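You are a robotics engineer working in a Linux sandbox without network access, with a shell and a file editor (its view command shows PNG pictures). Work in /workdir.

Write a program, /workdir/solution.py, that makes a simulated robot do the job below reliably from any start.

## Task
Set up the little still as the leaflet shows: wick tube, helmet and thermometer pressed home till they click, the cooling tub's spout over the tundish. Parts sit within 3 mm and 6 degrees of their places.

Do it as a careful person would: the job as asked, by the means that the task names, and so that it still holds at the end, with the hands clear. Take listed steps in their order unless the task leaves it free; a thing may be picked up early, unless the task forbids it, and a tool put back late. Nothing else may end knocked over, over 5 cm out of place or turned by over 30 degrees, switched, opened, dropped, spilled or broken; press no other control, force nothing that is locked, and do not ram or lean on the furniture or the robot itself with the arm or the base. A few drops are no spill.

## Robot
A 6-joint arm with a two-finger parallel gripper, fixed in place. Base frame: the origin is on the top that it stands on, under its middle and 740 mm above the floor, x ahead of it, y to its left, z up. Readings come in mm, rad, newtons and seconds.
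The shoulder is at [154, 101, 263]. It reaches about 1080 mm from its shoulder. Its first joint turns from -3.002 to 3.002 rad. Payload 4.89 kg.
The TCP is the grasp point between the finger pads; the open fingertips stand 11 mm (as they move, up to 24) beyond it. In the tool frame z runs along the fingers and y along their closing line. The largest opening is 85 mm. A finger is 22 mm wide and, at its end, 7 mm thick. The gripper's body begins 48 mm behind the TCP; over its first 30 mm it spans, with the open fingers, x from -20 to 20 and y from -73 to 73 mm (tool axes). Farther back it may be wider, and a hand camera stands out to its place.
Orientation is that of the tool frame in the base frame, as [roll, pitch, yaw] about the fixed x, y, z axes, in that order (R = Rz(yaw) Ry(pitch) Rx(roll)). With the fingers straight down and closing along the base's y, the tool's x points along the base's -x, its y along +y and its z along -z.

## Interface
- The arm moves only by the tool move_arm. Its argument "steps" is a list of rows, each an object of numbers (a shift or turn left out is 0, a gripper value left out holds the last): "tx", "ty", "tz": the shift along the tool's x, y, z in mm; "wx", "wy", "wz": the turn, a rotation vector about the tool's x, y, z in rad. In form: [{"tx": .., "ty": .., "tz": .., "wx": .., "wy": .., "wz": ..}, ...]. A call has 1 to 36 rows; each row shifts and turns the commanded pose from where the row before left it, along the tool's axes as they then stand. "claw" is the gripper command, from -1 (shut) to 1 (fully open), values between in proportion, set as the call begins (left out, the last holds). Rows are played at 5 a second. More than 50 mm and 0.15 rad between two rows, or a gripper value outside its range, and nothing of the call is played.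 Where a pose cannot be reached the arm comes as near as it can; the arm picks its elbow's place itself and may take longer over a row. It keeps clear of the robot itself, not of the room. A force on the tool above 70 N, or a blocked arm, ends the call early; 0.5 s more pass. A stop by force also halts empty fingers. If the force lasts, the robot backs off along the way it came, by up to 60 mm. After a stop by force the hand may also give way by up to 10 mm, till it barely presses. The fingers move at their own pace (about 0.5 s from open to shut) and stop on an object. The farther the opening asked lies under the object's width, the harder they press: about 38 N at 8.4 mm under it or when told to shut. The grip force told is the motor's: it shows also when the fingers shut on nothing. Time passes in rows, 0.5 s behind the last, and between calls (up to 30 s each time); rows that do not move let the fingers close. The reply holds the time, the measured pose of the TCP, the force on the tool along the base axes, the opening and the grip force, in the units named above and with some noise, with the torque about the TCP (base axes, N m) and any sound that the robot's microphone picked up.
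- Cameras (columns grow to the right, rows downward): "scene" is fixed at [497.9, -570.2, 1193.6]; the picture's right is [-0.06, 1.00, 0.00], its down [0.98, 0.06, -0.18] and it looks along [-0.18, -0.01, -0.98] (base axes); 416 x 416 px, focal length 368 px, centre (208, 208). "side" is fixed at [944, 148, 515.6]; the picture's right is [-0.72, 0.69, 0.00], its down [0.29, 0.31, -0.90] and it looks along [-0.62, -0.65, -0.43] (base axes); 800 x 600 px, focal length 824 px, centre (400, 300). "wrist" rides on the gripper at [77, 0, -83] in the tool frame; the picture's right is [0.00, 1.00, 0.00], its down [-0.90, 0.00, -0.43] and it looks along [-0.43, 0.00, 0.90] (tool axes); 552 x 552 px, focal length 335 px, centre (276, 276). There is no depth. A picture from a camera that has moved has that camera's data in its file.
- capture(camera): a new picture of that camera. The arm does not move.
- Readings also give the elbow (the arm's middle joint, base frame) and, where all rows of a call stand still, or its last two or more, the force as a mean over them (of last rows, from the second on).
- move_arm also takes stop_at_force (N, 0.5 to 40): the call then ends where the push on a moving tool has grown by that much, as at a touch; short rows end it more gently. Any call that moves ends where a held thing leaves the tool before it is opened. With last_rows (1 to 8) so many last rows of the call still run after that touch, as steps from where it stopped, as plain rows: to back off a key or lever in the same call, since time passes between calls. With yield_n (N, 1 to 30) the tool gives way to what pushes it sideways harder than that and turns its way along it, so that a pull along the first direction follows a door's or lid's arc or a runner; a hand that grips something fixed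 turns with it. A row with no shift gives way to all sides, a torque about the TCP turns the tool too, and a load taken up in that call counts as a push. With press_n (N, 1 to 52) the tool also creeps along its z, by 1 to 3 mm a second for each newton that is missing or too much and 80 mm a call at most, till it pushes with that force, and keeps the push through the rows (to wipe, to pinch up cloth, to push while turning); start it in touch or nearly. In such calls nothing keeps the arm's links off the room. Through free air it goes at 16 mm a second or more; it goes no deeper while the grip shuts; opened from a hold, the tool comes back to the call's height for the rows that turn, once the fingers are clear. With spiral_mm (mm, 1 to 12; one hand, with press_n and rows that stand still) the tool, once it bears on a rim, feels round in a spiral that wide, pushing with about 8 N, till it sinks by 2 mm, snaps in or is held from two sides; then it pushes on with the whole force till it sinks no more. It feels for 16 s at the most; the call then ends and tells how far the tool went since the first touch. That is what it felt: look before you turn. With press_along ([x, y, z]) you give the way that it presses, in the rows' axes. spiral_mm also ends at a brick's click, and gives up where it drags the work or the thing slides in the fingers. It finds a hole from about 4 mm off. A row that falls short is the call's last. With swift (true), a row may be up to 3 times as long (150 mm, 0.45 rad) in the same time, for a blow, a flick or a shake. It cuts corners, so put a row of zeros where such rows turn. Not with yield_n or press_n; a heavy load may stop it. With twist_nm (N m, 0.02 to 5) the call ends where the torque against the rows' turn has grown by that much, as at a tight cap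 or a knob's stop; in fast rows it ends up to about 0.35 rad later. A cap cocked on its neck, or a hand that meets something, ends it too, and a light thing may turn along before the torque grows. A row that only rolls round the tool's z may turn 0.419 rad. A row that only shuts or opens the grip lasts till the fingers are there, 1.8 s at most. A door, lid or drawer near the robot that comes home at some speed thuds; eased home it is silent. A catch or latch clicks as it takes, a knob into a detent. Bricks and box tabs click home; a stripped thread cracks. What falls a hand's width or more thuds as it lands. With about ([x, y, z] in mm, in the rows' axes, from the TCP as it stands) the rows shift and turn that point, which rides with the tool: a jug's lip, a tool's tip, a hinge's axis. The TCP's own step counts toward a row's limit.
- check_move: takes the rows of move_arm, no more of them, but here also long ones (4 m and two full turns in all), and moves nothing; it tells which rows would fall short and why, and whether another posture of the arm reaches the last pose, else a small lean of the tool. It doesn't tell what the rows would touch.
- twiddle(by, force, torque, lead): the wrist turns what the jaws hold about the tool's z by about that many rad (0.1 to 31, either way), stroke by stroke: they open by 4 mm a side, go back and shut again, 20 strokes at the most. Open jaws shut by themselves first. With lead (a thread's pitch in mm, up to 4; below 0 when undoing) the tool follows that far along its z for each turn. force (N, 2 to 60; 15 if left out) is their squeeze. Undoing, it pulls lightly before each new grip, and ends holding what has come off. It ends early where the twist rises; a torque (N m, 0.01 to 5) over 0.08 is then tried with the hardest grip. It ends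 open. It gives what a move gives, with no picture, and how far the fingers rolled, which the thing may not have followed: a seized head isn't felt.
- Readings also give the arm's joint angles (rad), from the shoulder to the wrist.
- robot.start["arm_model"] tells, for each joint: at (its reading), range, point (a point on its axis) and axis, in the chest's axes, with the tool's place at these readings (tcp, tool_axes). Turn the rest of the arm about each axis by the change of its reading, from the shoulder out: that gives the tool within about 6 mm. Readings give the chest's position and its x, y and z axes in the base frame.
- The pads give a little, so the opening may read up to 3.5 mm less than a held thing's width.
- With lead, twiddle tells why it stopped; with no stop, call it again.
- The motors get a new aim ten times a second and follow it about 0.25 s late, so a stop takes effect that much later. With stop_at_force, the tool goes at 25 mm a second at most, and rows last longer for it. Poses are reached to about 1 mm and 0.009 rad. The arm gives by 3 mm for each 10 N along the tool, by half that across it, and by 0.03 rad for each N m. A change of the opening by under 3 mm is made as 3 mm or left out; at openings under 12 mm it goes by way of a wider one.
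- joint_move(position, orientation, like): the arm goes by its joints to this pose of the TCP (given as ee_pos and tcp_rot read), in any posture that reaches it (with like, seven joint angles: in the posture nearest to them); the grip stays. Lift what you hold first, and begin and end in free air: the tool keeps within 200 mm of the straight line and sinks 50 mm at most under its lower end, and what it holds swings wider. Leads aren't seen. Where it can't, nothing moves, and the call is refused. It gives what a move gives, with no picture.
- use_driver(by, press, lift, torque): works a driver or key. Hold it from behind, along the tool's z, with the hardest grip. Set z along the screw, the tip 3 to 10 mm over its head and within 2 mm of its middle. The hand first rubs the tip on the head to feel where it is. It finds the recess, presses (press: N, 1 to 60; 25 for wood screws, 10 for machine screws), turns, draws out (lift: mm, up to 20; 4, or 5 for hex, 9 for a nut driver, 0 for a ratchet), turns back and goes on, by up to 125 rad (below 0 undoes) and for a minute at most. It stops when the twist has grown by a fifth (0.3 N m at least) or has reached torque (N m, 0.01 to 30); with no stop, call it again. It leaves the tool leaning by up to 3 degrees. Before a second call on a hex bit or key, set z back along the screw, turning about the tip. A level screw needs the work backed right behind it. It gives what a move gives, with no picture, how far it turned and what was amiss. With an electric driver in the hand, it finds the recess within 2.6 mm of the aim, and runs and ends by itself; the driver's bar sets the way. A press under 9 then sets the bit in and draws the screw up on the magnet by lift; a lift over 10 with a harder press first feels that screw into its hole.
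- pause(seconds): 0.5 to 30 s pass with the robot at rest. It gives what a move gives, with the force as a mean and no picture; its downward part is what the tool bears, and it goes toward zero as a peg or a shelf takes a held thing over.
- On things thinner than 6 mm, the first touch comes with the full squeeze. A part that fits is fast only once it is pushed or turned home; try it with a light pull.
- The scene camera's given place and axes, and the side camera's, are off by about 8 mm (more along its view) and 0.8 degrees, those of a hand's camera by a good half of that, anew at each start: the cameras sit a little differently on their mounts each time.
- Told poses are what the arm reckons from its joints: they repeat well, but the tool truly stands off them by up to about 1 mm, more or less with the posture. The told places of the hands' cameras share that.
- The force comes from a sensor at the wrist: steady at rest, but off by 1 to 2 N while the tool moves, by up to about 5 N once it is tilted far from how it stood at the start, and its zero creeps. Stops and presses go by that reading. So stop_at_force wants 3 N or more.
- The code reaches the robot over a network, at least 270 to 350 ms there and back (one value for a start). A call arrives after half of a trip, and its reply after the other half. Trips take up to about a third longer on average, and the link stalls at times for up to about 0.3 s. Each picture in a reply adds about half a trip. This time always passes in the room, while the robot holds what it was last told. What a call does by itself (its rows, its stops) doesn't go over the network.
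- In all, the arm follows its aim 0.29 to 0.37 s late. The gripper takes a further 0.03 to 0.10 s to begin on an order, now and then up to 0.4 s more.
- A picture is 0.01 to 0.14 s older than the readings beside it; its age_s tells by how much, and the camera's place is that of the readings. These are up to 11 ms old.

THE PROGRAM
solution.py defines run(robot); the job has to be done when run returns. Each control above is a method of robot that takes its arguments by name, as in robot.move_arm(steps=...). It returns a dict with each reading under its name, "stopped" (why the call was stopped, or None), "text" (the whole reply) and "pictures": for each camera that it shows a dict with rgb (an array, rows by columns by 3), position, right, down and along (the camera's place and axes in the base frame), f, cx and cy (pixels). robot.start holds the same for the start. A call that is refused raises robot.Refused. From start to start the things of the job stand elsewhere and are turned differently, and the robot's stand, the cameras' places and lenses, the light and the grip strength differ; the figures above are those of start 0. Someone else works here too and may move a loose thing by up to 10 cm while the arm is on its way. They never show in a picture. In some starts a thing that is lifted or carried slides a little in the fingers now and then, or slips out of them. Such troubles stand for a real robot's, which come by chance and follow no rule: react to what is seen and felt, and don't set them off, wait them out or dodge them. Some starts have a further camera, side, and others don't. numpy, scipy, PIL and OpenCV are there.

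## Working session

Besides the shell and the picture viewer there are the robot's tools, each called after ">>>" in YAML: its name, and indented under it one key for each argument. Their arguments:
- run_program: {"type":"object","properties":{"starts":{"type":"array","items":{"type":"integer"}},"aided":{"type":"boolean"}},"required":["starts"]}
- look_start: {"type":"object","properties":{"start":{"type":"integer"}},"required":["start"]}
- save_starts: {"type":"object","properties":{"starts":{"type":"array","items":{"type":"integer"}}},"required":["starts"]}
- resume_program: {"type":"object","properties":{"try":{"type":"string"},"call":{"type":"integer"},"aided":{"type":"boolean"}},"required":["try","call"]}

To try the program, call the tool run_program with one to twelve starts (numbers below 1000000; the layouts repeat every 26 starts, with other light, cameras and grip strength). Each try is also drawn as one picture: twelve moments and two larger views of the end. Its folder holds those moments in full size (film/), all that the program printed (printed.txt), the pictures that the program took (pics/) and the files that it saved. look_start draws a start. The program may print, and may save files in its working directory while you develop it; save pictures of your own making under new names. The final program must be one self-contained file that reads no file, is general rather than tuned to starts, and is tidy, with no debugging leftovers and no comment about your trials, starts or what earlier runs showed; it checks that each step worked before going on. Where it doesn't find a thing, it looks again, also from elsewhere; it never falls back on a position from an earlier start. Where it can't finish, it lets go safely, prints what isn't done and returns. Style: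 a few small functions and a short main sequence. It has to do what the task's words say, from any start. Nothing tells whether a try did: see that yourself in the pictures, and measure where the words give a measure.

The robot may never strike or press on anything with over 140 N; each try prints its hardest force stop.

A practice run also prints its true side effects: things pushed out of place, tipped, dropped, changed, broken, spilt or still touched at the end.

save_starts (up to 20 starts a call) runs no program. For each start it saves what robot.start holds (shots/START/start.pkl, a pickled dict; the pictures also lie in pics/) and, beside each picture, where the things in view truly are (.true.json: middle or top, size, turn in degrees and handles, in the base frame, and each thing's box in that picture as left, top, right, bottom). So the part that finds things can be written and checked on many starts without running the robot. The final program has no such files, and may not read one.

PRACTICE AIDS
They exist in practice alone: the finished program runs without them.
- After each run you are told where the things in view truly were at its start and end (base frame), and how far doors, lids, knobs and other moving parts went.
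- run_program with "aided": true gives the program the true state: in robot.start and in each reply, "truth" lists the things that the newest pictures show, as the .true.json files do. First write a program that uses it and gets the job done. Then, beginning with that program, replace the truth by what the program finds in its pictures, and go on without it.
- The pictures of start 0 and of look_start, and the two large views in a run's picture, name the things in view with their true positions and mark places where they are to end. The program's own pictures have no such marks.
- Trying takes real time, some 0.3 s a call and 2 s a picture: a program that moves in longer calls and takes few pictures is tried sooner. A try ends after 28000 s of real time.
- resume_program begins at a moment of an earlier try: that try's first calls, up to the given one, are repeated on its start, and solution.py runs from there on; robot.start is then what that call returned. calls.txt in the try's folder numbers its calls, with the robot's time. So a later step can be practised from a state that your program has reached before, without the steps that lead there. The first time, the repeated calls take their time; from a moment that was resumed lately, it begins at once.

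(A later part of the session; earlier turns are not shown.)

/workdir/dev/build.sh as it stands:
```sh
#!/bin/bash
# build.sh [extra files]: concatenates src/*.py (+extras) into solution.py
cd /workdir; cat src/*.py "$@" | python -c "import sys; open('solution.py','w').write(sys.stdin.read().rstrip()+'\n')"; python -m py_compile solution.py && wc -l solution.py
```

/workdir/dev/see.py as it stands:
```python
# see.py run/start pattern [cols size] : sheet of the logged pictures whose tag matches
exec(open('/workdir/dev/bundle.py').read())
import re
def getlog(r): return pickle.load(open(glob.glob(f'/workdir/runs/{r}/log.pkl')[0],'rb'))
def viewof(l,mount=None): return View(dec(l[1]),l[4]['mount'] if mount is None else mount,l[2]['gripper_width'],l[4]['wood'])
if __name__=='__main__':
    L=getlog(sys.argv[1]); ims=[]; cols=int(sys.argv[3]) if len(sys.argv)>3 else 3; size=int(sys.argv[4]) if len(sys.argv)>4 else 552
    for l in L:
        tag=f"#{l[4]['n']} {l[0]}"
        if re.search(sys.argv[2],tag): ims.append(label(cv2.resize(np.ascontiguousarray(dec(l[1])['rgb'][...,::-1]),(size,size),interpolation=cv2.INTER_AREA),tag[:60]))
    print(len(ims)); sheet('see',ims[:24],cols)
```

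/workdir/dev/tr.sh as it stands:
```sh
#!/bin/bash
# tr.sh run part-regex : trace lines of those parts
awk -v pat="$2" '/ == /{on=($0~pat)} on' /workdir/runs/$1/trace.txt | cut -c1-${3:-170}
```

```bash
cd /workdir && cat src/e_find.py; cat dev/spy.py
```

```text
# ---------------------------------------------------------------- finding things

def grid(half_length, half_width, step):
    """Points on the xy plane, in rows and columns."""
    xs, ys = (step * np.arange(-(half // step), half // step + 1) for half in (half_length, half_width))
    return np.dstack([*np.meshgrid(xs, ys), np.zeros((len(ys), len(xs)))])


def floor_under(points, supports):
    """The height of the table, the rack or the board at these points."""
    height = np.zeros(points.shape[:-1])
    for support in supports:
        local = apply(inverse(support.pose), points) - support.shape.middle
        height[np.all(np.abs(local[..., :2]) < support.shape.half[:2], axis=-1)] = support.top
    return height


def sag(shape, down, cone):
    """Of the directions round `down`, the one that brings a lying shape's weight lowest, and by how much."""
    downs = unit(down + cone * np.vstack([np.zeros(3), np.random.default_rng(0).uniform(-1, 1, (400, 3))]))
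    heights = np.max((shape.hull - shape.centroid) @ downs.T, axis=0)
    return downs[heights.argmin()], heights[0] - heights.min()


def underside(shape, pose):
    """The height of a placed shape's lowest point."""
    return np.min(shape.hull @ pose[2, :3]) + pose[2, 3]


def grounded(shape, down):
    """The pose of a shape on the xy plane, its middle over the origin, with this direction of its own pointing down."""
    pose = pitch(np.arccos(-down[2])) @ spin(-heading(down) * (down[2] > -1))
    return frame(-apply(pose, shape.middle) * (1, 1, 0) - UP * underside(shape, pose)) @ pose


@cache
def rests(shape):
    """The ways in which a shape can lie on a level top, or very nearly; the upright one first."""
    found, tilts = [-UP], np.radians(np.arange(12, 193, 2))
    for roll in all_round(360 if shape.round else 30):
        downs = apply(spin(roll), np.c_[np.sin(tilts), 0 * tilts, -np.cos(tilts)])
        heights = np.max((shape.hull - shape.centroid) @ downs.T, axis=0) + 0.1 * shape.reach * tilts
        for down in downs[3:-3][(heights == ndimage.minimum_filter1d(heights, 7))[3:-3]]:
            down = sag(shape, down, 0.04)[0]
            if sag(shape, down, 0.13)[1] < 1.4 and np.max(np.dot(found, down)) < 0.995:
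                found.append(down)
    return [grounded(shape, down) for down in found]


def headings(shape, rest):
    """The turns about the vertical that are worth telling apart."""
    if shape.round and abs(rest[2, 2]) > 0.99:
        return [0.0]
    return all_round(6 if shape.reach > 80 or (shape.reach > 50 and rest[2, 2] == 1) else 15)


@cache
def marks(shape, up):
    """Some points, with their paints, that show from above or aslant when this axis of the shape is up."""
    aside = unit(np.cross(up, (1, 2, 3)))
    eyes = [1e4 * apply(frame(turn=np.multiply(up, turn)), up + 0.7 * aside) for turn in np.arange(4) * np.pi / 2]
    points, paints = (np.concatenate(group) for group in zip(*(shape.patches(eye, up, 200) for eye in eyes)))
    chosen = spread(np.ones(len(points)), 48)
    return points[chosen], paints[chosen]


class Clues:
    """How much of each paint the pictures agree on, in level slices over a patch of the table."""

    def __init__(self, views, patch, half_sizes, step, known):
        self.patch, self.step, self.views = patch, step, views
        self.ground = apply(patch, grid(*half_sizes, step))
        self.ground[..., 2] = floor_under(self.ground, [thing for thing in known if thing.top])
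        self.maps = [np.dstack([packed(lenient(view.unexplained(known))), view.free]) for view in views]
        self.slices = {}

    def level(self, number):
        if number not in self.slices:
            points = self.ground + UP * number * 2 * self.step
            total = sum(sample(paints, view.project(points)) for view, paints in zip(self.views, self.maps))
            self.slices[number] = np.moveaxis(packed(total[..., :-1] / (total[..., -1:] + 0.5)), -1, 0).copy()
        return self.slices[number]

    def support(self, shape, rest):
        """For every spot, how well the paints there suit a shape that lies this way."""
        points, paints = marks(shape, tuple(rest[2, :3].round(3)))
        cells = np.rint(apply(rest, points) / self.step / (1, 1, 2)).astype(int)
        rows, columns = self.ground.shape[:2]
        rim = np.abs(cells).max()
        total = np.zeros((rows + 2 * rim, columns + 2 * rim), np.int16)
        for (x, y, z), paint in zip(cells, paints):
            total[rim - y:rim - y + rows, rim - x:rim - x + columns] += self.level(z)[paint]
        total = total[rim:rim + rows, rim:rim + columns] / np.float32(255 * len(cells))
        return packed(np.maximum(total - 0.6 * cv2.blur(total, (3 * rim, 3 * rim)), 0))

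    def guesses(self, shape, ways, spots):
        """For the likeliest spots, the likeliest poses there."""
        ways = [spin(turn) @ way for way in ways for turn in headings(shape, way)]
        maps = np.empty((len(ways), *self.ground.shape[:2]), np.uint8)
        for plane, way in zip(maps, ways):
            plane[:] = self.support(shape, way)
        best, near = maps.max(axis=0), int(shape.reach / self.step / 2) + 1
        least = max(8, best.max() / (spots + 1))
        for _ in range(spots):
            row, column = np.unravel_index(best.argmax(), best.shape)
            if best[row, column] < least:
                return
            window = np.s_[max(row - near, 0):row + near + 1, max(column - near, 0):column + near + 1]
            local = maps[(slice(None), *window)].reshape(len(ways), -1)
            places = self.ground[window].reshape(-1, 3)[local.argmax(axis=1)]
            likeliest = np.argsort(local.max(axis=1))[::-1][:240 // spots]
            yield [frame(places[k] - self.patch[:3, 3]) @ self.patch @ ways[k] for k in likeliest]
            best[max(row - 2 * near, 0):row + 2 * near + 1, max(column - 2 * near, 0):column + 2 * near + 1] = 0


def agreement(shape, pose, views, others, shifts=np.zeros((1, 3))):
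    """How well edges and paints bear a pose out, 0 to 1, for each of the shifts."""
    edges, paints = [np.zeros((len(shifts), 12))], [np.zeros((len(shifts), 4))]
    for view in views:
        points, normals = view.outline(shape, pose, others, 120)
        if len(points):
            edges.append(edge_match(view.soft_edges, view.project(points + shifts[:, None]), normals))
        points, expected = view.patches(shape, pose, others, 100)
        if len(points):
            shown = lenient(sample(view.paints, view.project(points + shifts[:, None])))
            paints.append(shown[:, np.arange(len(points)), expected])
    return np.hstack(edges).mean(axis=1) * (0.3 + 0.7 * np.sqrt(np.hstack(paints).mean(axis=1)))


def calibrate(shape, pose, mount, views, spans):
    """Fits a shape's place on the table together with the camera mount that the views share."""
    for span in spans:
        for view in views:
            view.mount = mount
        about, pairs = apply(pose, shape.middle), edge_pairs(shape, pose, views, [], 900, span)

        def moved(step):
            return nudged(np.eye(4), step[:3] @ ON_TABLE, about), mount @ frame(step[3:6], step[6:] / 300)

        def misses(step):
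            move, seat = moved(step)
            return np.concatenate([
                np.sum((view.pixels(apply(inverse(view.told @ seat) @ move, points)) - targets) * normals, axis=1)
                for view, points, normals, targets, _ in pairs])

        move, mount = moved(robust_step(misses, np.concatenate([pair[4] for pair in pairs]), span / 2, 0, np.zeros(9)))
        pose = move @ pose
    return agreement(shape, pose, views, [])[0], pose, mount


def best_views(views, point, count=5):
    """The nearest of the views that show a point."""
    showing = [view for view in views if view.open_to(point[None], [])[0]]
    return sorted(showing, key=lambda view: -view.scale(point))[:count]


def turned(shape, pose, views, others, widest=np.pi):
    """The pose turned about the shape's own axis, if its spout, legs or coil agree clearly better so."""
    if shape.round:
        return pose
    turns = np.linspace(-widest, widest, 29 + 2 * int(10 * widest))
    poses = [pose @ spin(turn) for turn in sorted(turns, key=abs)]
    poses = [trial for trial in poses if underside(shape, trial) > min(underside(shape, pose), 0) - 4]
    scores = np.array([agreement(shape.lugs, pose, views, others)[0] for pose in poses])
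    return poses[scores.argmax()] if scores.max() > scores[0] + 0.08 else pose


def paint_gain(shape, pose, rival, views, others):
    """How much better a shape's rarer paints show at a rival pose, for each view."""
    main, gain = np.bincount(shape.cloud_paints).argmax(), 0.0
    for view, (sign, trial) in itertools.product(views, ((-1, pose), (1, rival))):
        points, paints = view.patches(shape, trial, others, 400)
        if len(points):
            shown = sample(view.paints, view.project(points)[None])[0]
            gain += sign * np.sum(shown[np.arange(len(points)), paints] - shown[:, main]) / len(views)
    return gain


def oriented(shape, pose, views, others):
    """The pose turned round the shape's axis, or end over end, if its lugs or its paints show clearly better so."""
    flip = frame(2 * UP * shape.middle[2], (np.pi, 0, 0))
    pose, flipped = (turned(shape, trial, views, others) for trial in (pose, pose @ flip))
    if shape.round:
        alike = shape.distance(apply(flip, shape.cloud)).max() < 2.5
        return flipped if alike and paint_gain(shape, pose, flipped, views, others) > 7 else pose
    whole, lugs = (agreement(portion, flipped, views, others)[0] - agreement(portion, pose, views, others)[0]
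                   for portion in (shape, shape.lugs))
    return flipped if whole > -0.02 and lugs > 0.15 else pose


def combed(shape, views, patch, half_sizes, turns):
    """(agreement, pose) of the best of all upright poses on a patch."""
    shifts = grid(30, 30, 5).reshape(-1, 3) @ patch[:3, :3].T
    poses = [patch @ frame(at) @ spin(turn) for at in grid(*half_sizes, 60).reshape(-1, 3) for turn in turns]
    scores = np.array([agreement(shape, pose, views, [], shifts) for pose in poses])
    poses = [fit(shape, frame(shifts[scores[k].argmax()]) @ poses[k], views, ON_TABLE)
             for k in np.argsort(-scores.max(axis=1))[:8]]
    return max(((agreement(shape, pose, views, [])[0], pose) for pose in poses), key=lambda sighting: sighting[0])


def sightings(shape, clues, known, ways, spots):
    """(agreement, pose) for the places where a shape may lie in one of these ways, the best first."""
    shifts = grid(3 * clues.step, 3 * clues.step, clues.step / 2).reshape(-1, 3)
    found = []
    for poses in clues.guesses(shape, ways, spots):
        views = best_views(clues.views, apply(poses[0], shape.middle))
        scores = np.array([agreement(shape, pose, views, known, shifts) for pose in poses])
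        for k in np.argsort(-scores.max(axis=1))[:3]:
            pose = fit(shape, frame(shifts[scores[k].argmax()]) @ poses[k], views, ON_TABLE, known, (4, 3, 2, 1), 200)
            found.append((agreement(shape, pose, views, known)[0] * (1 if pose[2, 2] > 0.99 else 0.88), pose))
    return sorted(found, key=lambda sighting: -sighting[0])


def all_sightings(parts, clues, known, spots):
    """For each part its upright sightings, and tipped ones too unless an upright one is beyond doubt."""
    hunches = {}
    for part in parts:
        found = sightings(part.shape, clues, known, rests(part.shape)[:1], spots)
        if not found or found[0][0] < (0.7 if part.shape.round else 0.5):
            found += sightings(part.shape, clues, known, rests(part.shape)[1:], spots)
        hunches[part] = sorted(found, key=lambda sighting: -sighting[0])
    return hunches


def refined(shape, pose, views, others):
    """A closer fit; a tipped thing may also lean and roll, given pictures from two sides."""
    if tilt_of(pose) > 0.1 and len(views) > 1:
        return fit(shape, pose, views, TWISTS, others, count=500, hold=(3, 3, 20, 10, 10, 3))
    return fit(shape, pose, views, ON_TABLE, others, count=500, hold=3)


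def jogged(shape, pose, views, others, vigour=1.0, twirl=2.0):
    """The best of many fits from jogged poses: a thing may lean on another, and a coil fits in many false ways."""
    def merit(trial):
        return agreement(shape, trial, views, others)[0] + 0.02 * min(underside(shape, trial) + 1, 0)

    chance, best = np.random.default_rng(0), merit(pose) + 0.05
    for size in np.linspace(vigour, 0.3, int(80 * vigour)):
        twist = size * chance.normal(size=6) * np.repeat((2, 5 / shape.reach), 3)
        trial = nudged(pose @ spin(chance.choice((0, twirl)) * chance.normal()), twist, apply(pose, shape.middle))
        trial = fit(shape, trial, views, TWISTS, others, (4, 3, 2, 1.5, 1), 250, (3, 3, 10, 1, 1, 1))
        score = merit(trial)
        if score > best:
            pose, best = trial, score
    return pose


def collides(shape, pose, things):
    """Whether a shape would be just where one of the things is, or one of the fittings on its top."""
    points = apply(pose, shape.cloud)
    overlaps = ((thing.shape.distance(apply(inverse(thing.pose), points)) < 2.5) & (points[:, 2] > thing.top + 3)
                for thing in things if not thing.holder)
    return any(overlap.mean() > 0.12 for overlap in overlaps)


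def share_out(hunches):
    """Pairs parts with places so that their sightings agree best on the whole; gives (part, agreement, pose)."""
    places, table = [], {}
    for row, (part, found) in enumerate(hunches.items()):
        for score, pose in found:
            middle = apply(pose, part.shape.middle)[:2]
            column = next((k for k, place in enumerate(places) if np.linalg.norm(place - middle) < 15), len(places))
            places[column:column + 1] = places[column:column + 1] or [middle]
            table.setdefault((row, column), (part, score, pose))
    gains = np.zeros((len(hunches), len(places)))
    for cell, (_, score, _) in table.items():
        gains[cell] = max(score, 0) ** 4
    return [table[cell] for cell in zip(*linear_sum_assignment(gains, maximize=True)) if cell in table]


def identify(missing, views, patch, half_sizes, known, need, spots):
    """Gives a pose to those missing parts that show well enough on a patch; tells where the others may be."""
    if not missing:
        return []
    hunches = all_sightings(missing, Clues(views, patch, half_sizes, 3, known), known, spots)
    for part, score, pose in sorted(share_out(hunches), key=lambda share: -share[0].shape.reach):
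        if score > need / 2:
            near = best_views(views, apply(pose, part.shape.middle))
            pose = oriented(part.shape, pose, near, known)
            plain = refined(part.shape, pose, near, known)
            pose = jogged(part.shape, plain, near, known) if score < 0.5 and len(near) > 1 else plain
            score = max(agreement(part.shape, plain, near, known)[0],
                        agreement(part.shape, pose, near, known)[0] - 0.09)
            if score > need and not collides(part.shape, pose, known):
                part.pose, known = pose, known + [part]
    left = [(score, part, pose) for part in missing if part.pose is None for score, pose in hunches[part]]
    return [apply(pose, part.shape.middle) for _, part, pose in sorted(left, key=lambda hunch: -hunch[0])
            if not collides(part.shape, pose, known)]


import pickle,time,sys,traceback
np.set_printoptions(precision=1,suppress=True,linewidth=200,legacy='1.25')
LOG=[]; TXT=open('trace.txt','w'); S=None; STOP=None
def say(*a): print(f'#{S.n}',*a,file=TXT,flush=True)
def stack():
    f=sys._getframe(2); out=[]; part=''
    while f:
        n=f.f_code.co_name
        if n in ('install','study','search','misfit','take_stock','sits_right') and not part: part=f.f_locals['part'].name
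        if n not in ('look','wrapped','run','<module>','play','<genexpr>','assemble','go') and f.f_globals is globals(): out.append(n)
        f=f.f_back
    return part+':'+'<'.join(o for o in out if o!='install')
class Spy:
    def __init__(s,r): s.r=r; s.start=r.start; s.Refused=r.Refused; s.truth={t['name'].split()[-1]:t for t in r.start.get('truth',[])}; s.last=r.start; s.n=0; s.arm=None
    def move_arm(s,**k):
        s.n+=1; s.last=r=s.r.move_arm(**k)
        if (r['stopped'] and ('as was asked' not in r['stopped'] or 'carry' in stack())) or 'press_n' in k or 'heard' in r['text']: say('   MOVE',stack(),[a for a in k if a not in('steps','press_along')],' | '.join(l.split(';')[0] for l in r['text'].split('\n') if not l.startswith(('chest','joint','elbow','tcp_rot','time','ee_pos','torque','grip_f','mean'))))
        return r
    def capture(s,**k):
        s.n+=1; c=s.r.capture(**k)
        for t in c.get('truth',[]):
            n=t['name'].split()[-1]; o=s.truth.get(n); s.truth[n]=t
            if o and np.linalg.norm(np.subtract(o['centre'],t['centre']))>3 and not (s.cur and tn(s.cur)==n and not stack().count('take')): say('   TRUTH MOVED',n,o['centre'],t['centre'],t['tilt'])
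        for p in c['pictures'].values():
            p=dict(p); p['rgb']=cv2.imencode('.jpg',p['rgb'],[1,93,cv2.IMWRITE_JPEG_SAMPLING_FACTOR,cv2.IMWRITE_JPEG_SAMPLING_FACTOR_444])[1]
            a=s.arm; LOG.append((stack(),p,{k:v for k,v in s.last.items() if k!='pictures'},c.get('truth'),dict(n=s.n,mount=a.mount,wood=a.wood,load=a.load and a.load.name,seated=[t.name for t in a.things if t.seated],poses={t.name:t.pose for t in a.things})))
        return c
    cur=None
def tn(p): return {'wick tube':'tube','swan neck':'pipe','base board':'board'}.get(p.name,p.name)
def terr(p):
    t=S.truth.get(tn(p))
    if t is None or p.pose is None: return 'none' if p.pose is None else f'{p.middle} tilt {np.degrees(tilt_of(p.pose)):.0f}'
    h=apply(p.pose,p.shape.hull); c=p.middle if p.name not in('worm',) else p.middle
    y=''
    if p.fold!=ROUND and t['tilt']<10: y=f" yaw {np.degrees(wrap(heading(p.pose[:3,0])-np.radians(t['yaw']-90*(p.name=='tub')),2*np.pi/p.fold)):.1f}"
    return f"err {c-t['centre']} tilt {np.degrees(tilt_of(p.pose)):.1f}/{t['tilt']}{y}"
def hook(name,after,before=None):
    f=globals()[name]
    def wrapped(*a,**k):
        b=before(*a) if before else None; t0=time.process_time()
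        try: r=f(*a,**k)
        except Trouble as e: say(' ',name,'TROUBLE',e); raise
        try: m=after(r,b,*a) if not (name=='plan_move' and sys._getframe(1).f_code.co_name=='plan_regrip') else None
        except Exception as e: m=f'HOOK {e!r}'
        if m is not None: say(' ',name,m,*([f'{time.process_time()-t0:.0f}s'] if time.process_time()-t0>8 else []))
        return r
    globals()[name]=wrapped
class Quit(BaseException): pass
def _inst(arm,part,*a):
    S.cur=part; say('==',part.name,S.last['time'],'try',part.tries,terr(part))
    if STOP==part.name: raise Quit
def _fe(r,b,arm,board,rack,leaf,wall,parts):
    for p in parts: say('    ',p.name,terr(p))
    t=S.truth.get('leaflet'); return f"mount {arm.mount[:3,3]} board {board.pose[:2,3]} leaflet {leaf.pose[:2,3]} {t and t['centre']} rack {rack.pose is not None and (inverse(board.pose)@rack.pose)[:3,3]}"
_init=Arm.__init__
def _i(s,*a): _init(s,*a); S.arm=s
Arm.__init__=_i
hook('install',lambda *a:None,_inst); hook('find_everything',_fe)
hook('find_board',lambda v,b,arm,board,sc:f"{agreement(board.shape,board.pose,[v],[])[0]:.2f} {board.pose[:2,3]}")
hook('combed',lambda r,b,*a:f"{r[0]:.2f}")
hook('calibrate_on',lambda r,b,arm,board,V,o:f"{agreement(board.shape,board.pose,V,[])[0]:.2f} {arm.mount[:3,3]} {np.degrees(turn_between(np.eye(4),arm.mount))}")
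hook('survey',lambda V,b,*a:len(V))
hook('identify',lambda r,b,parts,views,*a:None if not b else f"found {[(p.name,round(agreement(p.shape,p.pose,best_views(views,p.middle),S.arm.others(p))[0],2)) for p in b if p.pose is not None]} missing {[p.name for p in parts if p.pose is None]}",lambda parts,*a:[p for p in parts if p.pose is None])
hook('locate',lambda r,b,p,v,o,*a:f"{agreement(p.shape,p.pose,v[-1:],o)[0]:.2f} moved {p.pose[:3,3]-b[:3,3]} {terr(p)}",lambda p,*a:p.pose)
hook('plan_move',lambda r,b,p,*a:'None' if r is None else f"cost {r.cost:.1f} w {r.width} lift {r.lift} lean {np.degrees(np.pi-tilt_of(r.pick)):.0f}/{np.degrees(np.pi-tilt_of(r.drop)):.0f} at {r.pick[:3,3]}")
hook('plan_regrip',lambda r,b,p,*a:'None' if r is None else f"cost {r.cost:.1f} lean {np.degrees(np.pi-tilt_of(r.pick)):.0f}/{np.degrees(np.pi-tilt_of(r.drop)):.0f} to {r.drop[:3,3]} tilt {np.degrees(tilt_of(r.drop@inverse(r.pick)@p.pose)):.0f}")
hook('plan_clearing',lambda r,b,*a:r and f'{r.part.name} cost {r.cost:.1f} to {r.drop[:3,3]}')
hook('take',lambda r,b,arm,*a:f"width {arm.opening} F {arm.force}")
def _hp(r,b,arm,v):
    p=arm.load; d,a=apart(r,p.pose); tr='carry' in stack()
    if tr and d<2.5 and a<0.05: return None
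    return f"{'(transit) '*tr}{agreement(p.shape,p.pose,[v],[])[0]:.2f}->{agreement(p.shape,r,[v],[])[0]:.2f} d {d:.1f} a {np.degrees(a):.1f} {terr(replace(p,pose=r))}"
hook('held_pose',_hp)
hook('carry',lambda r,b,arm,*a:f"{r} calls {S.n-b[0]} {S.last['time']-b[1]:.0f}s",lambda *a:(S.n,S.last['time']))
hook('sighted',lambda r,b,arm,t,m,rad,v,e=np.eye(4):f"{t.name} {e[:2,3]} + {(r.pose-t.pose-e)[:2,3]}")
hook('lower',lambda r,b,arm,p,drop:f"{r} {(arm.tool-drop)[:3,3]} F {arm.force-b}",lambda arm,*a:arm.force)
hook('press',lambda r,b,arm,u,f:f"clicked {arm.clicked} sank {(arm.tool-b[0])[:3,3]} calls {S.n-b[1]} F {arm.force-u}",lambda arm,u,f:(arm.tool,S.n))
hook('in_dispute',lambda r,b,*a:[p.name for p in r] or None)
hook('misfit',lambda r,b,arm,p,*a:f"{p.name} {r[0]:.2f} score {agreement(p.shape,p.pose,r[1],arm.others(p))[0]:.2f} crown {apply(p.pose-p.nearest(p.home,p.pose),p.crown)} {terr(p)}")
for _n in ('push_home','set_down','let_go','recheck','straighten','push_free'): hook(_n,lambda *a:'')
hook('put',lambda *a:None)
for _n in ('study','find_in_seat','find_nearby'): hook(_n,lambda r,b,arm,p,*a:f"{p.name} {terr(p)}")
hook('search',lambda r,b,arm,p,*a:f"{p.name} {terr(p)}" if b else None,lambda arm,p,*a:p.pose is None)
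hook('find_anywhere',lambda *a:'')
hook('lose_moved',lambda r,b,arm,*a:f"LOST {[p.name for p in arm.missing]}" if r else None)
hook('seat',lambda r,b,arm,p,drop:f"{r} {(arm.tool-drop)[:3,3]} F {arm.force-b}",lambda arm,*a:arm.force)
hook('jogged',lambda r,b,sh,po,v,o,*a:f"{agreement(sh,po,v,o)[0]:.2f} -> {agreement(sh,r,v,o)[0]:.2f} tilt {np.degrees(tilt_of(po)):.0f} -> {np.degrees(tilt_of(r)):.0f} at {apply(r,sh.middle)}")
_run=run; _print=print
def print(*a,**k):
    if 'file' in k: return _print(*a,**k)
    say('PRINT',*a)
    if 'in place' not in str(a[0]) or 'Stopped' in str(a[0]): _print(*a)
def run(robot):
    global S
    S=Spy(robot)
    try: _run(S)
    except Quit: pass
    except Exception as e: say(traceback.format_exc()); _print('CRASH',repr(e))
    finally: pickle.dump(LOG,open('log.pkl','wb')); pickle.dump({t.name:t.pose for t in S.arm.things},open('poses.pkl','wb')); say('END',S.last['time'],time.process_time())
```

```bash
cd /workdir && cp -r src dev/src_039 && dev/build.sh dev/spy.py; cat dev/ev.sh; cat dev/table.py
```

```text
2365 solution.py
#!/bin/bash
for d in /workdir/runs/$1*; do echo "--${d##*/} $(tail -1 $d/trace.txt)"; grep -E "PRINT|TRUTH MOVED|push_home $|plan_regrip|find_in_seat|stopped|Traceback" $d/trace.txt | grep -v "in place$" | cut -c1-${2:-190}; done
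# table.py globs : final true offsets (board frame), each part; reference = mean of burner & flask? no: racked pipe
exec(open('/workdir/dev/see.py').read().split("if __name__")[0])
A=(-72.5,12.8); Q=(87.5,12.8); F=(87.5,-47.2)
REF=dict(burner=(*A,32),tube=(*A,52),trivet=(*A,51),boiler=(*A,116),sieve=(*A,149),helmet=(*A,177),thermometer=(*A,252),pipe=(6.8,12.8,206.4),worm=(*Q,138),tub=(87.5,-4,126),flask=(*F,38),tundish=(*F,62))
print(' '*8+''.join(f'{k[:7]:>12}' for k in REF)); E=[]
for d in sorted(sum((glob.glob(f'/workdir/runs/{g}') for g in sys.argv[1:]),[])):
    try: L=getlog(d.split('/')[-1])
    except Exception: continue
    p=next(x for l in L for x in l[3] or [] if 'pipe' in x['name']); ch=np.array(L[0][2]['chest axes']); yaw=np.round(np.radians(p['yaw'])/(np.pi/2))*np.pi/2+heading(ch[0])
    B=frame([*p['centre'][:2],0])@spin(yaw)@frame((-306.9,-72.8,0))
    t={x['name'].split()[-1]:x for l in L for x in l[3] or []}
    e=np.array([[*(apply(inverse(B),t[k]['centre'])-ref),t[k]['tilt']] for k,ref in REF.items()]); E.append(e)
    print(f"{d.split('/')[-1].replace('start',''):8}"+''.join(f"{a:5.1f}{b:5.1f}{'t%d'%c if 0<c<10 else '  ' if c==0 else '!!'}" for a,b,z,c in e))
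E=np.array(E); print('median  '+''.join(f"{a:5.1f}{b:5.1f}  " for a,b,z,c in np.median(E,0)))
```

>>> run_program:
  starts: [181,182,183,184,185,186,187,189,190]
  aided: true

```text
start 181: the program ran to its end; ended at 1817 s after 702 calls; force stops 0; side effects: none; picture: runs/039_start181/film.png
truly, at the start (base frame, mm): spirit burner middle [460.0, -675.0, 16.0], turned -178.0 degrees; iron trivet middle [344.0, -919.0, 35.0], turned 164.0 degrees; copper boiler middle [124.0, -543.0, 36.0], turned -174.0 degrees; mash sieve middle [381.0, -730.0, 16.0], turned -154.0 degrees; sample flask middle [389.0, -181.0, 22.0], turned -112.0 degrees; enamel tundish middle [135.0, -423.0, 16.0], turned -78.0 degrees; cooling tub middle [436.0, -286.0, 34.0], turned 130.0 degrees; copper worm middle [57.0, -272.0, 42.0], turned 25.0 degrees; swan neck pipe middle [230.0, -201.0, 53.0], turned 90.0 degrees; brass wick tube middle [437.0, -448.0, 10.0], turned 33.0 degrees; copper helmet middle [483.0, -540.0, 35.0], turned 136.0 degrees; still thermometer middle [404.0, -555.0, 12.0], turned 60.0 degrees
truly, at the end (base frame, mm): spirit burner middle [290.0, -580.0, 32.0], turned -178.0 degrees; iron trivet middle [290.0, -580.0, 51.0], turned -30.0 degrees; copper boiler middle [290.0, -578.0, 116.0], turned -160.0 degrees; mash sieve middle [290.0, -579.0, 149.0], turned -154.0 degrees; sample flask middle [350.0, -420.0, 38.0], turned -127.0 degrees; enamel tundish middle [350.0, -420.0, 62.0], turned -18.0 degrees; cooling tub middle [306.0, -420.0, 126.0], turned 90.0 degrees; copper worm middle [289.0, -419.0, 138.0], turned -92.0 degrees; swan neck pipe middle [289.0, -498.0, 207.0], turned 90.0 degrees; brass wick tube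 middle [290.0, -580.0, 52.0], turned 19.0 degrees; copper helmet middle [290.0, -578.0, 177.0], turned 121.0 degrees; still thermometer middle [290.0, -578.0, 252.0], turned 118.0 degrees
worm: it does not get through
worm: it does not get through

start 182: the program ran to its end; ended at 1345 s after 576 calls; force stops 0; side effects: none; picture: runs/039_start182/film.png
truly, at the start (base frame, mm): spirit burner middle [165.0, -695.0, 16.0], turned -86.0 degrees; iron trivet middle [414.0, -958.0, 35.0], turned 72.0 degrees; copper boiler middle [505.0, -675.0, 36.0], turned 0.0 degrees; mash sieve middle [124.0, -579.0, 16.0], turned -174.0 degrees; sample flask middle [400.0, -334.0, 22.0], turned 27.0 degrees; enamel tundish middle [148.0, -516.0, 16.0], turned -56.0 degrees; cooling tub middle [160.0, -399.0, 34.0], turned 84.0 degrees; copper worm middle [302.0, -392.0, 42.0], turned 174.0 degrees; swan neck pipe middle [229.0, -251.0, 53.0], turned 90.0 degrees; brass wick tube middle [416.0, -415.0, 10.0], turned -153.0 degrees; copper helmet middle [334.0, -829.0, 35.0], turned -73.0 degrees; still thermometer middle [409.0, -197.0, 12.0], turned -168.0 degrees
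truly, at the end (base frame, mm): spirit burner middle [290.0, -630.0, 32.0], turned -86.0 degrees; iron trivet middle [290.0, -630.0, 51.0], turned -29.0 degrees; copper boiler middle [290.0, -629.0, 116.0], turned -14.0 degrees; mash sieve middle [290.0, -628.0, 149.0], turned -141.0 degrees; sample flask middle [350.0, -469.0, 38.0], turned -3.0 degrees; enamel tundish middle [350.0, -469.0, 62.0], turned -14.0 degrees; cooling tub middle [307.0, -470.0, 126.0], turned 90.0 degrees; copper worm middle [290.0, -470.0, 138.0], turned -109.0 degrees; swan neck pipe middle [290.0, -550.0, 206.0], turned 90.0 degrees; brass wick tube middle [290.0, -630.0, 52.0], turned 177.0 degrees; copper helmet middle [290.0, -629.0, 177.0], turned -72.0 degrees; still thermometer middle [290.0, -629.0, 252.0], turned 162.0 degrees
trivet: something has been moved

start 183: the program ran to its end; ended at 1303 s after 575 calls; force stops 0; side effects: none; picture: runs/039_start183/film.png
truly, at the start (base frame, mm): spirit burner middle [501.0, -737.0, 16.0], turned -107.0 degrees; iron trivet middle [351.0, -942.0, 35.0], turned -53.0 degrees; copper boiler middle [386.0, -765.0, 36.0], turned 52.0 degrees; mash sieve middle [212.0, -677.0, 16.0], turned 143.0 degrees; sample flask middle [345.0, -339.0, 22.0], turned 4.0 degrees; enamel tundish middle [365.0, -232.0, 16.0], turned 115.0 degrees; cooling tub middle [423.0, -43.0, 34.0], turned -54.0 degrees; copper worm middle [441.0, -359.0, 42.0], turned 134.0 degrees; swan neck pipe middle [228.0, -200.0, 53.0], turned 90.0 degrees; copper helmet middle [186.0, -808.0, 35.0], turned -55.0 degrees; still thermometer middle [446.0, -485.0, 12.0], turned 154.0 degrees
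truly, at the end (base frame, mm): spirit burner middle [288.0, -578.0, 32.0], turned -123.0 degrees; iron trivet middle [288.0, -579.0, 51.0], turned -150.0 degrees; copper boiler middle [288.0, -580.0, 116.0], turned 51.0 degrees; mash sieve middle [288.0, -580.0, 149.0], turned 130.0 degrees; sample flask middle [348.0, -419.0, 38.0], turned -103.0 degrees; enamel tundish middle [348.0, -419.0, 62.0], turned 111.0 degrees; cooling tub middle [306.0, -419.0, 126.0], turned 90.0 degrees; copper worm middle [289.0, -419.0, 138.0], turned 120.0 degrees; swan neck pipe middle [289.0, -501.0, 207.0], turned 89.0 degrees; copper helmet middle [288.0, -580.0, 177.0], turned -50.0 degrees; still thermometer middle [287.0, -581.0, 252.0], turned 138.0 degrees

start 184: the program ran to its end; ended at 1290 s after 552 calls; force stops 0; side effects: none; picture: runs/039_start184/film.png
truly, at the start (base frame, mm): spirit burner middle [449.0, -407.0, 16.0], turned 133.0 degrees; iron trivet middle [339.0, -937.0, 35.0], turned -61.0 degrees; copper boiler middle [401.0, -779.0, 36.0], turned 2.0 degrees; mash sieve middle [272.0, -722.0, 16.0], turned 87.0 degrees; sample flask middle [392.0, -296.0, 22.0], turned 34.0 degrees; enamel tundish middle [457.0, -33.0, 16.0], turned -141.0 degrees; cooling tub middle [468.0, -211.0, 34.0], turned 73.0 degrees; copper worm middle [145.0, -387.0, 42.0], turned -34.0 degrees; swan neck pipe middle [228.0, -200.0, 53.0], turned 90.0 degrees; brass wick tube middle [163.0, -579.0, 10.0], turned 17.0 degrees; copper helmet middle [461.0, -598.0, 35.0], turned -83.0 degrees; still thermometer middle [440.0, -515.0, 12.0], turned 89.0 degrees
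truly, at the end (base frame, mm): spirit burner middle [289.0, -579.0, 32.0], turned 117.0 degrees; iron trivet middle [289.0, -579.0, 51.0], turned -150.0 degrees; copper boiler middle [288.0, -578.0, 116.0], turned 2.0 degrees; mash sieve middle [289.0, -578.0, 149.0], turned 130.0 degrees; sample flask middle [349.0, -419.0, 38.0], turned 80.0 degrees; enamel tundish middle [349.0, -419.0, 62.0], turned 173.0 degrees; cooling tub middle [306.0, -419.0, 126.0], turned 90.0 degrees; copper worm middle [289.0, -418.0, 138.0], turned -22.0 degrees; swan neck pipe middle [288.0, -498.0, 206.0], turned 90.0 degrees; brass wick tube middle [289.0, -579.0, 52.0], turned 30.0 degrees; copper helmet middle [288.0, -578.0, 177.0], turned -99.0 degrees; still thermometer middle [288.0, -578.0, 252.0], turned 104.0 degrees

start 185: the program ran to its end; ended at 1450 s after 608 calls; force stops 0; side effects: none; picture: runs/039_start185/film.png
truly, at the start (base frame, mm): spirit burner middle [497.0, -785.0, 16.0], turned -130.0 degrees; iron trivet middle [270.0, -976.0, 35.0], turned -59.0 degrees; copper boiler middle [304.0, -807.0, 36.0], turned -85.0 degrees; mash sieve middle [402.0, -662.0, 16.0], turned 1.0 degrees; sample flask middle [398.0, -90.0, 22.0], turned -21.0 degrees; enamel tundish middle [391.0, -373.0, 16.0], turned 35.0 degrees; cooling tub middle [479.0, -533.0, 34.0], turned 122.0 degrees; copper worm middle [228.0, -383.0, 37.0], turned -139.0 degrees; swan neck pipe middle [230.0, -251.0, 53.0], turned 90.0 degrees; brass wick tube middle [412.0, -153.0, 10.0], turned -15.0 degrees; copper helmet middle [457.0, -914.0, 35.0], turned 93.0 degrees; still thermometer middle [473.0, -342.0, 12.0], turned 16.0 degrees
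truly, at the end (base frame, mm): spirit burner middle [289.0, -631.0, 32.0], turned -145.0 degrees; iron trivet middle [290.0, -630.0, 51.0], turned -150.0 degrees; copper boiler middle [290.0, -629.0, 116.0], turned -72.0 degrees; mash sieve middle [291.0, -629.0, 149.0], turned 61.0 degrees; sample flask middle [351.0, -471.0, 38.0], turned 33.0 degrees; enamel tundish middle [351.0, -471.0, 62.0], turned 35.0 degrees; cooling tub middle [307.0, -470.0, 126.0], turned 90.0 degrees; copper worm middle [290.0, -470.0, 138.0], turned -27.0 degrees; swan neck pipe middle [290.0, -550.0, 206.0], turned 90.0 degrees; brass wick tube middle [289.0, -631.0, 52.0], turned -59.0 degrees; copper helmet middle [290.0, -629.0, 177.0], turned 172.0 degrees; still thermometer middle [291.0, -629.0, 252.0], turned -17.0 degrees
wick tube: something has been moved

start 186: the program ran to its end; ended at 1444 s after 624 calls; force stops 0; side effects: none; picture: runs/039_start186/film.png
truly, at the start (base frame, mm): spirit burner middle [487.0, -757.0, 16.0], turned 10.0 degrees; iron trivet middle [375.0, -822.0, 35.0], turned -11.0 degrees; copper boiler middle [234.0, -859.0, 36.0], turned -73.0 degrees; mash sieve middle [407.0, -481.0, 16.0], turned 111.0 degrees; sample flask middle [457.0, -267.0, 22.0], turned -1.0 degrees; enamel tundish middle [433.0, -368.0, 16.0], turned -139.0 degrees; cooling tub middle [408.0, -40.0, 34.0], turned 154.0 degrees; copper worm middle [361.0, -303.0, 20.0], turned -172.0 degrees; swan neck pipe middle [230.0, -201.0, 53.0], turned 90.0 degrees; brass wick tube middle [481.0, -537.0, 10.0], turned 96.0 degrees; copper helmet middle [469.0, -609.0, 35.0], turned -14.0 degrees; still thermometer middle [383.0, -277.0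, 9.0], turned -163.0 degrees; leaflet middle [46.0, -781.0, 133.0], turned 90.0 degrees
truly, at the end (base frame, mm): spirit burner middle [290.0, -580.0, 32.0], turned -4.0 degrees; iron trivet middle [291.0, -580.0, 51.0], turned -150.0 degrees; copper boiler middle [290.0, -579.0, 116.0], turned -75.0 degrees; mash sieve middle [290.0, -579.0, 149.0], turned 113.0 degrees; sample flask middle [350.0, -420.0, 38.0], turned -32.0 degrees; enamel tundish middle [350.0, -420.0, 62.0], turned -124.0 degrees; cooling tub middle [308.0, -420.0, 126.0], turned 90.0 degrees; copper worm middle [292.0, -419.0, 138.0], turned 132.0 degrees; swan neck pipe middle [291.0, -499.0, 206.0], turned 89.0 degrees; brass wick tube middle [290.0, -580.0, 52.0], turned 98.0 degrees; copper helmet middle [290.0, -579.0, 177.0], turned -27.0 degrees; still thermometer middle [290.0, -579.0, 252.0], turned 175.0 degrees

start 187: the program ran to its end; ended at 1398 s after 579 calls; force stops 0; side effects: none; picture: runs/039_start187/film.png
truly, at the start (base frame, mm): spirit burner middle [499.0, -637.0, 16.0], turned 137.0 degrees; iron trivet middle [330.0, -906.0, 35.0], turned -65.0 degrees; copper boiler middle [209.0, -725.0, 36.0], turned 151.0 degrees; mash sieve middle [370.0, -794.0, 16.0], turned -175.0 degrees; sample flask middle [450.0, -508.0, 22.0], turned 151.0 degrees; enamel tundish middle [168.0, -346.0, 16.0], turned -136.0 degrees; cooling tub middle [463.0, -276.0, 34.0], turned -142.0 degrees; copper worm middle [415.0, -45.0, 42.0], turned -148.0 degrees; swan neck pipe middle [229.0, -201.0, 53.0], turned 90.0 degrees; brass wick tube middle [313.0, -118.0, 18.0], turned -72.0 degrees; copper helmet middle [458.0, -918.0, 35.0],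 turned 138.0 degrees; still thermometer middle [461.0, -366.0, 12.0], turned 7.0 degrees
truly, at the end (base frame, mm): spirit burner middle [290.0, -580.0, 32.0], turned 121.0 degrees; iron trivet middle [290.0, -579.0, 51.0], turned -150.0 degrees; copper boiler middle [290.0, -579.0, 116.0], turned 150.0 degrees; mash sieve middle [290.0, -579.0, 149.0], turned -177.0 degrees; sample flask middle [349.0, -419.0, 38.0], turned 106.0 degrees; enamel tundish middle [349.0, -419.0, 62.0], turned -137.0 degrees; cooling tub middle [307.0, -419.0, 126.0], turned 90.0 degrees; copper worm middle [290.0, -419.0, 138.0], turned 166.0 degrees; swan neck pipe middle [290.0, -500.0, 206.0], turned 90.0 degrees; brass wick tube middle [290.0, -580.0, 52.0], turned -102.0 degrees; copper helmet middle [290.0, -579.0, 177.0], turned 136.0 degrees; still thermometer middle [289.0, -579.0, 252.0], turned -23.0 degrees

start 189: the program ran to its end; ended at 1592 s after 670 calls; force stops 0; side effects: none; picture: runs/039_start189/film.png
truly, at the start (base frame, mm): spirit burner middle [463.0, -551.0, 16.0], turned 67.0 degrees; iron trivet middle [331.0, -945.0, 35.0], turned 108.0 degrees; copper boiler middle [363.0, -784.0, 36.0], turned 49.0 degrees; mash sieve middle [478.0, -816.0, 16.0], turned -119.0 degrees; sample flask middle [427.0, -420.0, 22.0], turned 72.0 degrees; enamel tundish middle [173.0, -408.0, 16.0], turned -4.0 degrees; cooling tub middle [424.0, -285.0, 34.0], turned -96.0 degrees; copper worm middle [357.0, -285.0, 20.0], turned 65.0 degrees; swan neck pipe middle [229.0, -201.0, 53.0], turned 90.0 degrees; brass wick tube middle [171.0, -541.0, 10.0], turned -14.0 degrees; copper helmet middle [221.0, -780.0, 35.0], turned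 -143.0 degrees; still thermometer middle [351.0, -129.0, 12.0], turned 128.0 degrees
truly, at the end (base frame, mm): spirit burner middle [290.0, -579.0, 32.0], turned 51.0 degrees; iron trivet middle [289.0, -580.0, 51.0], turned 91.0 degrees; copper boiler middle [290.0, -580.0, 116.0], turned 49.0 degrees; mash sieve middle [290.0, -580.0, 149.0], turned -177.0 degrees; sample flask middle [349.0, -420.0, 38.0], turned 72.0 degrees; enamel tundish middle [349.0, -420.0, 62.0], turned 35.0 degrees; cooling tub middle [306.0, -421.0, 126.0], turned 90.0 degrees; copper worm middle [289.0, -420.0, 138.0], turned -105.0 degrees; swan neck pipe middle [290.0, -500.0, 206.0], turned 90.0 degrees; brass wick tube middle [290.0, -579.0, 52.0], turned 28.0 degrees; copper helmet middle [290.0, -580.0, 177.0], turned -150.0 degrees; still thermometer middle [290.0, -580.0, 252.0], turned 172.0 degrees
wick tube: it slipped out of the fingers
sieve: it slipped out of the fingers

start 190: the program ran to its end; ended at 1527 s after 623 calls; force stops 0; side effects: none; picture: runs/039_start190/film.png
truly, at the start (base frame, mm): spirit burner middle [186.0, -636.0, 16.0], turned -70.0 degrees; iron trivet middle [240.0, -846.0, 35.0], turned -59.0 degrees; copper boiler middle [283.0, -696.0, 36.0], turned 93.0 degrees; mash sieve middle [447.0, -438.0, 16.0], turned -158.0 degrees; sample flask middle [377.0, -204.0, 22.0], turned -124.0 degrees; enamel tundish middle [224.0, -306.0, 10.0], turned -178.0 degrees; cooling tub middle [478.0, -282.0, 34.0], turned -21.0 degrees; copper worm middle [257.0, -191.0, 28.0], turned -80.0 degrees; swan neck pipe middle [229.0, -151.0, 53.0], turned 90.0 degrees; brass wick tube middle [505.0, -46.0, 10.0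], turned -85.0 degrees; copper helmet middle [455.0, -622.0, 35.0], turned 178.0 degrees; still thermometer middle [215.0, -437.0, 9.0], turned -137.0 degrees
truly, at the end (base frame, mm): spirit burner middle [290.0, -530.0, 32.0], turned -70.0 degrees; iron trivet middle [289.0, -530.0, 51.0], turned -30.0 degrees; copper boiler middle [289.0, -529.0, 116.0], turned 92.0 degrees; mash sieve middle [289.0, -529.0, 149.0], turned -175.0 degrees; sample flask middle [349.0, -370.0, 38.0], turned -124.0 degrees; enamel tundish middle [349.0, -370.0, 62.0], turned -112.0 degrees; cooling tub middle [306.0, -369.0, 126.0], turned 90.0 degrees; copper worm middle [289.0, -368.0, 138.0], turned -137.0 degrees; swan neck pipe middle [289.0, -450.0, 206.0], turned 90.0 degrees; brass wick tube middle [290.0, -530.0, 52.0], turned -117.0 degrees; copper helmet middle [289.0, -529.0, 177.0], turned -176.0 degrees; still thermometer middle [289.0, -529.0, 252.0], turned -138.0 degrees
```

```bash
cd /workdir; export OMP_NUM_THREADS=1 OPENBLAS_NUM_THREADS=1; dev/ev.sh 039 200; python dev/table.py '039*'
```

```text
--039_start181 #702 END 1816.9 459.849056436
#444 PRINT worm: it does not get through
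#456    TRUTH MOVED worm [61.0, -270.0, 498.0] [62.0, -275.0, 42.0] 0
#502 PRINT worm: it does not get through
#513    TRUTH MOVED worm [62.0, -274.0, 499.0] [64.0, -278.0, 42.0] 0
--039_start182 #576 END 1345.2 236.67312182
#117    TRUTH MOVED trivet [414.0, -958.0, 35.0] [353.0, -940.0, 35.0] 0
#117 PRINT trivet: something has been moved
--039_start183 #575 END 1303.3 229.548198705
--039_start184 #552 END 1289.7 212.724258087
--039_start185 #608 END 1450.3 328.849226892
#86    TRUTH MOVED flask [398.0, -90.0, 22.0] [464.0, -152.0, 22.0] 0
#86 PRINT wick tube: something has been moved
--039_start186 #624 END 1443.6 335.025877667
#430   plan_regrip cost 4.6 lean 2/2 to [ 423.5 -154.2   32.8] tilt 90
--039_start187 #579 END 1398.0 300.101401737
--039_start189 #670 END 1592.1 268.42832674
#93    MOVE wick tube:carry<hover<put<move_home ['stop_at_force'] wrist_force: [0.2, 0.0, 0.0] | gripper_width: 0.0 | stopped in row 5: the held thing left the tool
#93 PRINT wick tube: it slipped out of the fingers
#99    TRUTH MOVED tube [170.0, -541.0, 10.0] [191.0, -551.0, 10.0] 0
#261    MOVE sieve:carry<hover<put<move_home ['stop_at_force'] wrist_force: [0.6, -0.4, -0.2] | gripper_width: 0.0 | stopped in row 3: the held thing left the tool
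#261 PRINT sieve: it slipped out of the fingers
#266    TRUTH MOVED sieve [478.0, -817.0, 16.0] [471.0, -816.0, 16.0] 0
--039_start190 #623 END 1526.8 310.269567134
              burner        tube      trivet      boiler       sieve      helmet     thermom        pipe        worm         tub       flask     tundish
039_181   0.4 -0.0    0.4 -0.0    0.4 -0.0    2.4 -0.0    1.4 -0.0    2.4 -0.0    2.4 -0.0    3.1  1.0    1.4  1.0t1  0.4  0.8    0.4  0.0    0.4  0.0  
039_182   0.4 -1.0    0.4 -1.0    0.4 -1.0    1.4 -1.0    2.4 -1.0    1.4 -1.0    1.4 -1.0    1.1 -1.0    0.4 -1.0    0.4 -1.2    1.4 -1.0    1.4 -1.0  
039_183   1.4 -0.0    1.4 -0.0    0.4 -0.0   -0.6 -0.0   -0.6 -0.0   -0.6 -0.0   -1.6  1.0t2 -0.9 -1.0    0.4 -1.0t1  0.4 -1.2    0.4  0.0    0.4  0.0t1
039_184   0.4 -1.0    0.4 -1.0    0.4 -1.0    1.4 -0.0    1.4 -1.0    1.4 -0.0    1.4 -0.0    2.1 -0.0    1.4 -1.0    0.4 -1.2    0.4 -1.0    0.4 -1.0t1
039_185  -0.6  1.0   -0.6  1.0    0.4 -0.0    1.4 -0.0    1.4 -1.0    1.4 -0.0    1.4 -1.0    1.1 -0.0    0.4 -0.0t1  0.4 -0.2   -0.6 -1.0   -0.6 -1.0  
039_186   0.4 -0.0    0.4 -0.0    0.4 -1.0    1.4 -0.0    1.4 -0.0    1.4 -0.0    1.4 -0.0t1  2.1 -1.0    1.4 -2.0    0.4 -1.2    0.4  0.0    0.4  0.0  
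039_187   0.4 -1.0    0.4 -1.0    1.4 -1.0    1.4 -1.0    1.4 -1.0    1.4 -1.0    1.4 -0.0t1  1.1 -1.0    1.4 -1.0    1.4 -1.2    1.4  0.0    1.4  0.0  
039_189   1.4 -1.0    1.4 -1.0    0.4 -0.0    0.4 -1.0    0.4 -1.0    0.4 -1.0    0.4 -1.0t1  1.1 -1.0    0.4  0.0   -0.6 -0.2    0.4  0.0    0.4  0.0  
039_190   0.4 -1.0    0.4 -1.0    0.4 -0.0    1.4 -0.0    1.4 -0.0    1.4 -0.0    1.4 -0.0t1  1.1 -0.0    2.4 -0.0    1.4 -0.2    0.4 -0.0    0.4 -0.0t2
median    0.4 -1.0    0.4 -1.0    0.4 -0.0    1.4 -0.0    1.4 -1.0    1.4 -0.0    1.4 -0.0    1.1 -1.0    1.4 -1.0    0.4 -1.2    0.4  0.0    0.4  0.0  
```

```bash
cd /workdir && dev/tr.sh 039_start181 worm 220
```

```text
#420 == worm 974.8 try 0 err [-1.   1.1  0. ] tilt 0.0/0
#420   plan_move cost 5.5 w 20.4 lift 14 lean 15/15 at [  59.6 -273.4   91.5]
#425   locate 0.45 moved [-0.2  0.2  0. ] err [-1.2  1.3  0. ] tilt 0.0/0
#431   locate 0.36 moved [ 0.1 -0.3  0. ] err [-1.1  1.1  0. ] tilt 0.0/0
#437   locate 0.34 moved [ 0.8 -0.4  0. ] err [-0.3  0.7  0. ] tilt 0.0/0
#438   take width 20.0 F [ 0.2  0.3 -0.1]
#444   carry TROUBLE it does not get through
#444   put TROUBLE it does not get through
#444 PRINT worm: it does not get through
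#446   carry TROUBLE it does not get through
#446   set_down TROUBLE it does not get through
#453   let_go 
#456    TRUTH MOVED worm [61.0, -270.0, 498.0] [62.0, -275.0, 42.0] 0
#460   find_nearby worm err [-0.4  1.3 -0. ] tilt 0.1/0 12s
#464   misfit tub 0.34 score 0.52 crown [-0.8  0.2 -0.2] err [-1.3 -0.  -0.3] tilt 0.7/0 yaw 0.6
#471   misfit tundish 0.23 score 0.71 crown [0.7 0.2 0.1] err [-1.3  0.2 -0.3] tilt 0.7/0
#471   recheck 
#479   jogged 0.49 -> 0.49 tilt 0 -> 0 at [  61.7 -273.9   42. ]
#479   study worm err [-0.3  1.1 -0. ] tilt 0.1/0 12s
#479 == worm 1207.7 try 1 err [-0.3  1.1 -0. ] tilt 0.1/0
#479   plan_move cost 5.3 w 20.4 lift 17 lean 15/15 at [  65.4 -276.2   91.5]
#483   locate 0.39 moved [-0.3  0.1  0. ] err [-0.6  1.2 -0. ] tilt 0.1/0
#489   locate 0.43 moved [ 0.  -0.1  0. ] err [-0.5  1.1 -0. ] tilt 0.1/0
#495   locate 0.41 moved [0.8 0.2 0. ] err [-0.7  0.4 -0. ] tilt 0.1/1
#496   take width 20.4 F [ 0.3  0.6 -0.6]
#502   carry TROUBLE it does not get through
#502   put TROUBLE it does not get through
#502 PRINT worm: it does not get through
#504   carry TROUBLE it does not get through
#504   set_down TROUBLE it does not get through
#511   let_go 
#513    TRUTH MOVED worm [62.0, -274.0, 499.0] [64.0, -278.0, 42.0] 0
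#519   find_nearby worm err [-0.9  0.7 -0.1] tilt 0.1/0
#524   misfit tub 0.33 score 0.52 crown [-0.8  0.3 -0.4] err [-1.2 -0.  -0.5] tilt 0.8/0 yaw 0.7
#531   misfit tundish 0.25 score 0.70 crown [0.7 0.4 0.2] err [-1.2  0.3 -0.2] tilt 0.6/0
#531   recheck  8s
#539   jogged 0.49 -> 0.49 tilt 0 -> 0 at [  62.9 -277.6   41.9]
#539   study worm err [-1.1  0.4 -0.1] tilt 0.1/0 25s
#539 == worm 1437.1 try 2 err [-1.1  0.4 -0.1] tilt 0.1/0
#539   plan_move cost 8.4 w 20.4 lift 17 lean 30/30 at [  66.9 -285.2   89.7]
#545   locate 0.40 moved [0. 0. 0.] err [-1.1  0.4 -0.1] tilt 0.1/0
#551   locate 0.37 moved [0.1 0.2 0. ] err [-1.   0.5 -0.1] tilt 0.1/0
#557   locate 0.42 moved [0.5 0.2 0. ] err [-0.5  0.7 -0.1] tilt 0.1/0
#558   take width 20.4 F [ 1.8  0.9 -1.1]
#568   carry True calls 10 30s
#569   held_pose 0.31->0.30 d 0.2 a 0.0 err [-0.4 -0.6 -0.9] tilt 0.1/0
#569   sighted tub [0.1 0.3] + [-0.1 -0.1]
#575   lower True [-0.  -1.2 -0.4] F [-0.1  0.2  0.8]
#577   press clicked False sank [-0.1  0.2 -0.1] calls 2 F [-1.4  1.6 11.7]
#580   seat True [-0.4  0.  -0.4] F [-0.6 -1.6  5. ]
#585   misfit worm 0.54 score 0.47 crown [-0.9  0.8 -0.2] err [-1.  -0.  -0.2] tilt 0.6/0
#585   sighted worm [0. 0.] + [-0.1 -0. ]
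#585 PRINT worm: in place
```

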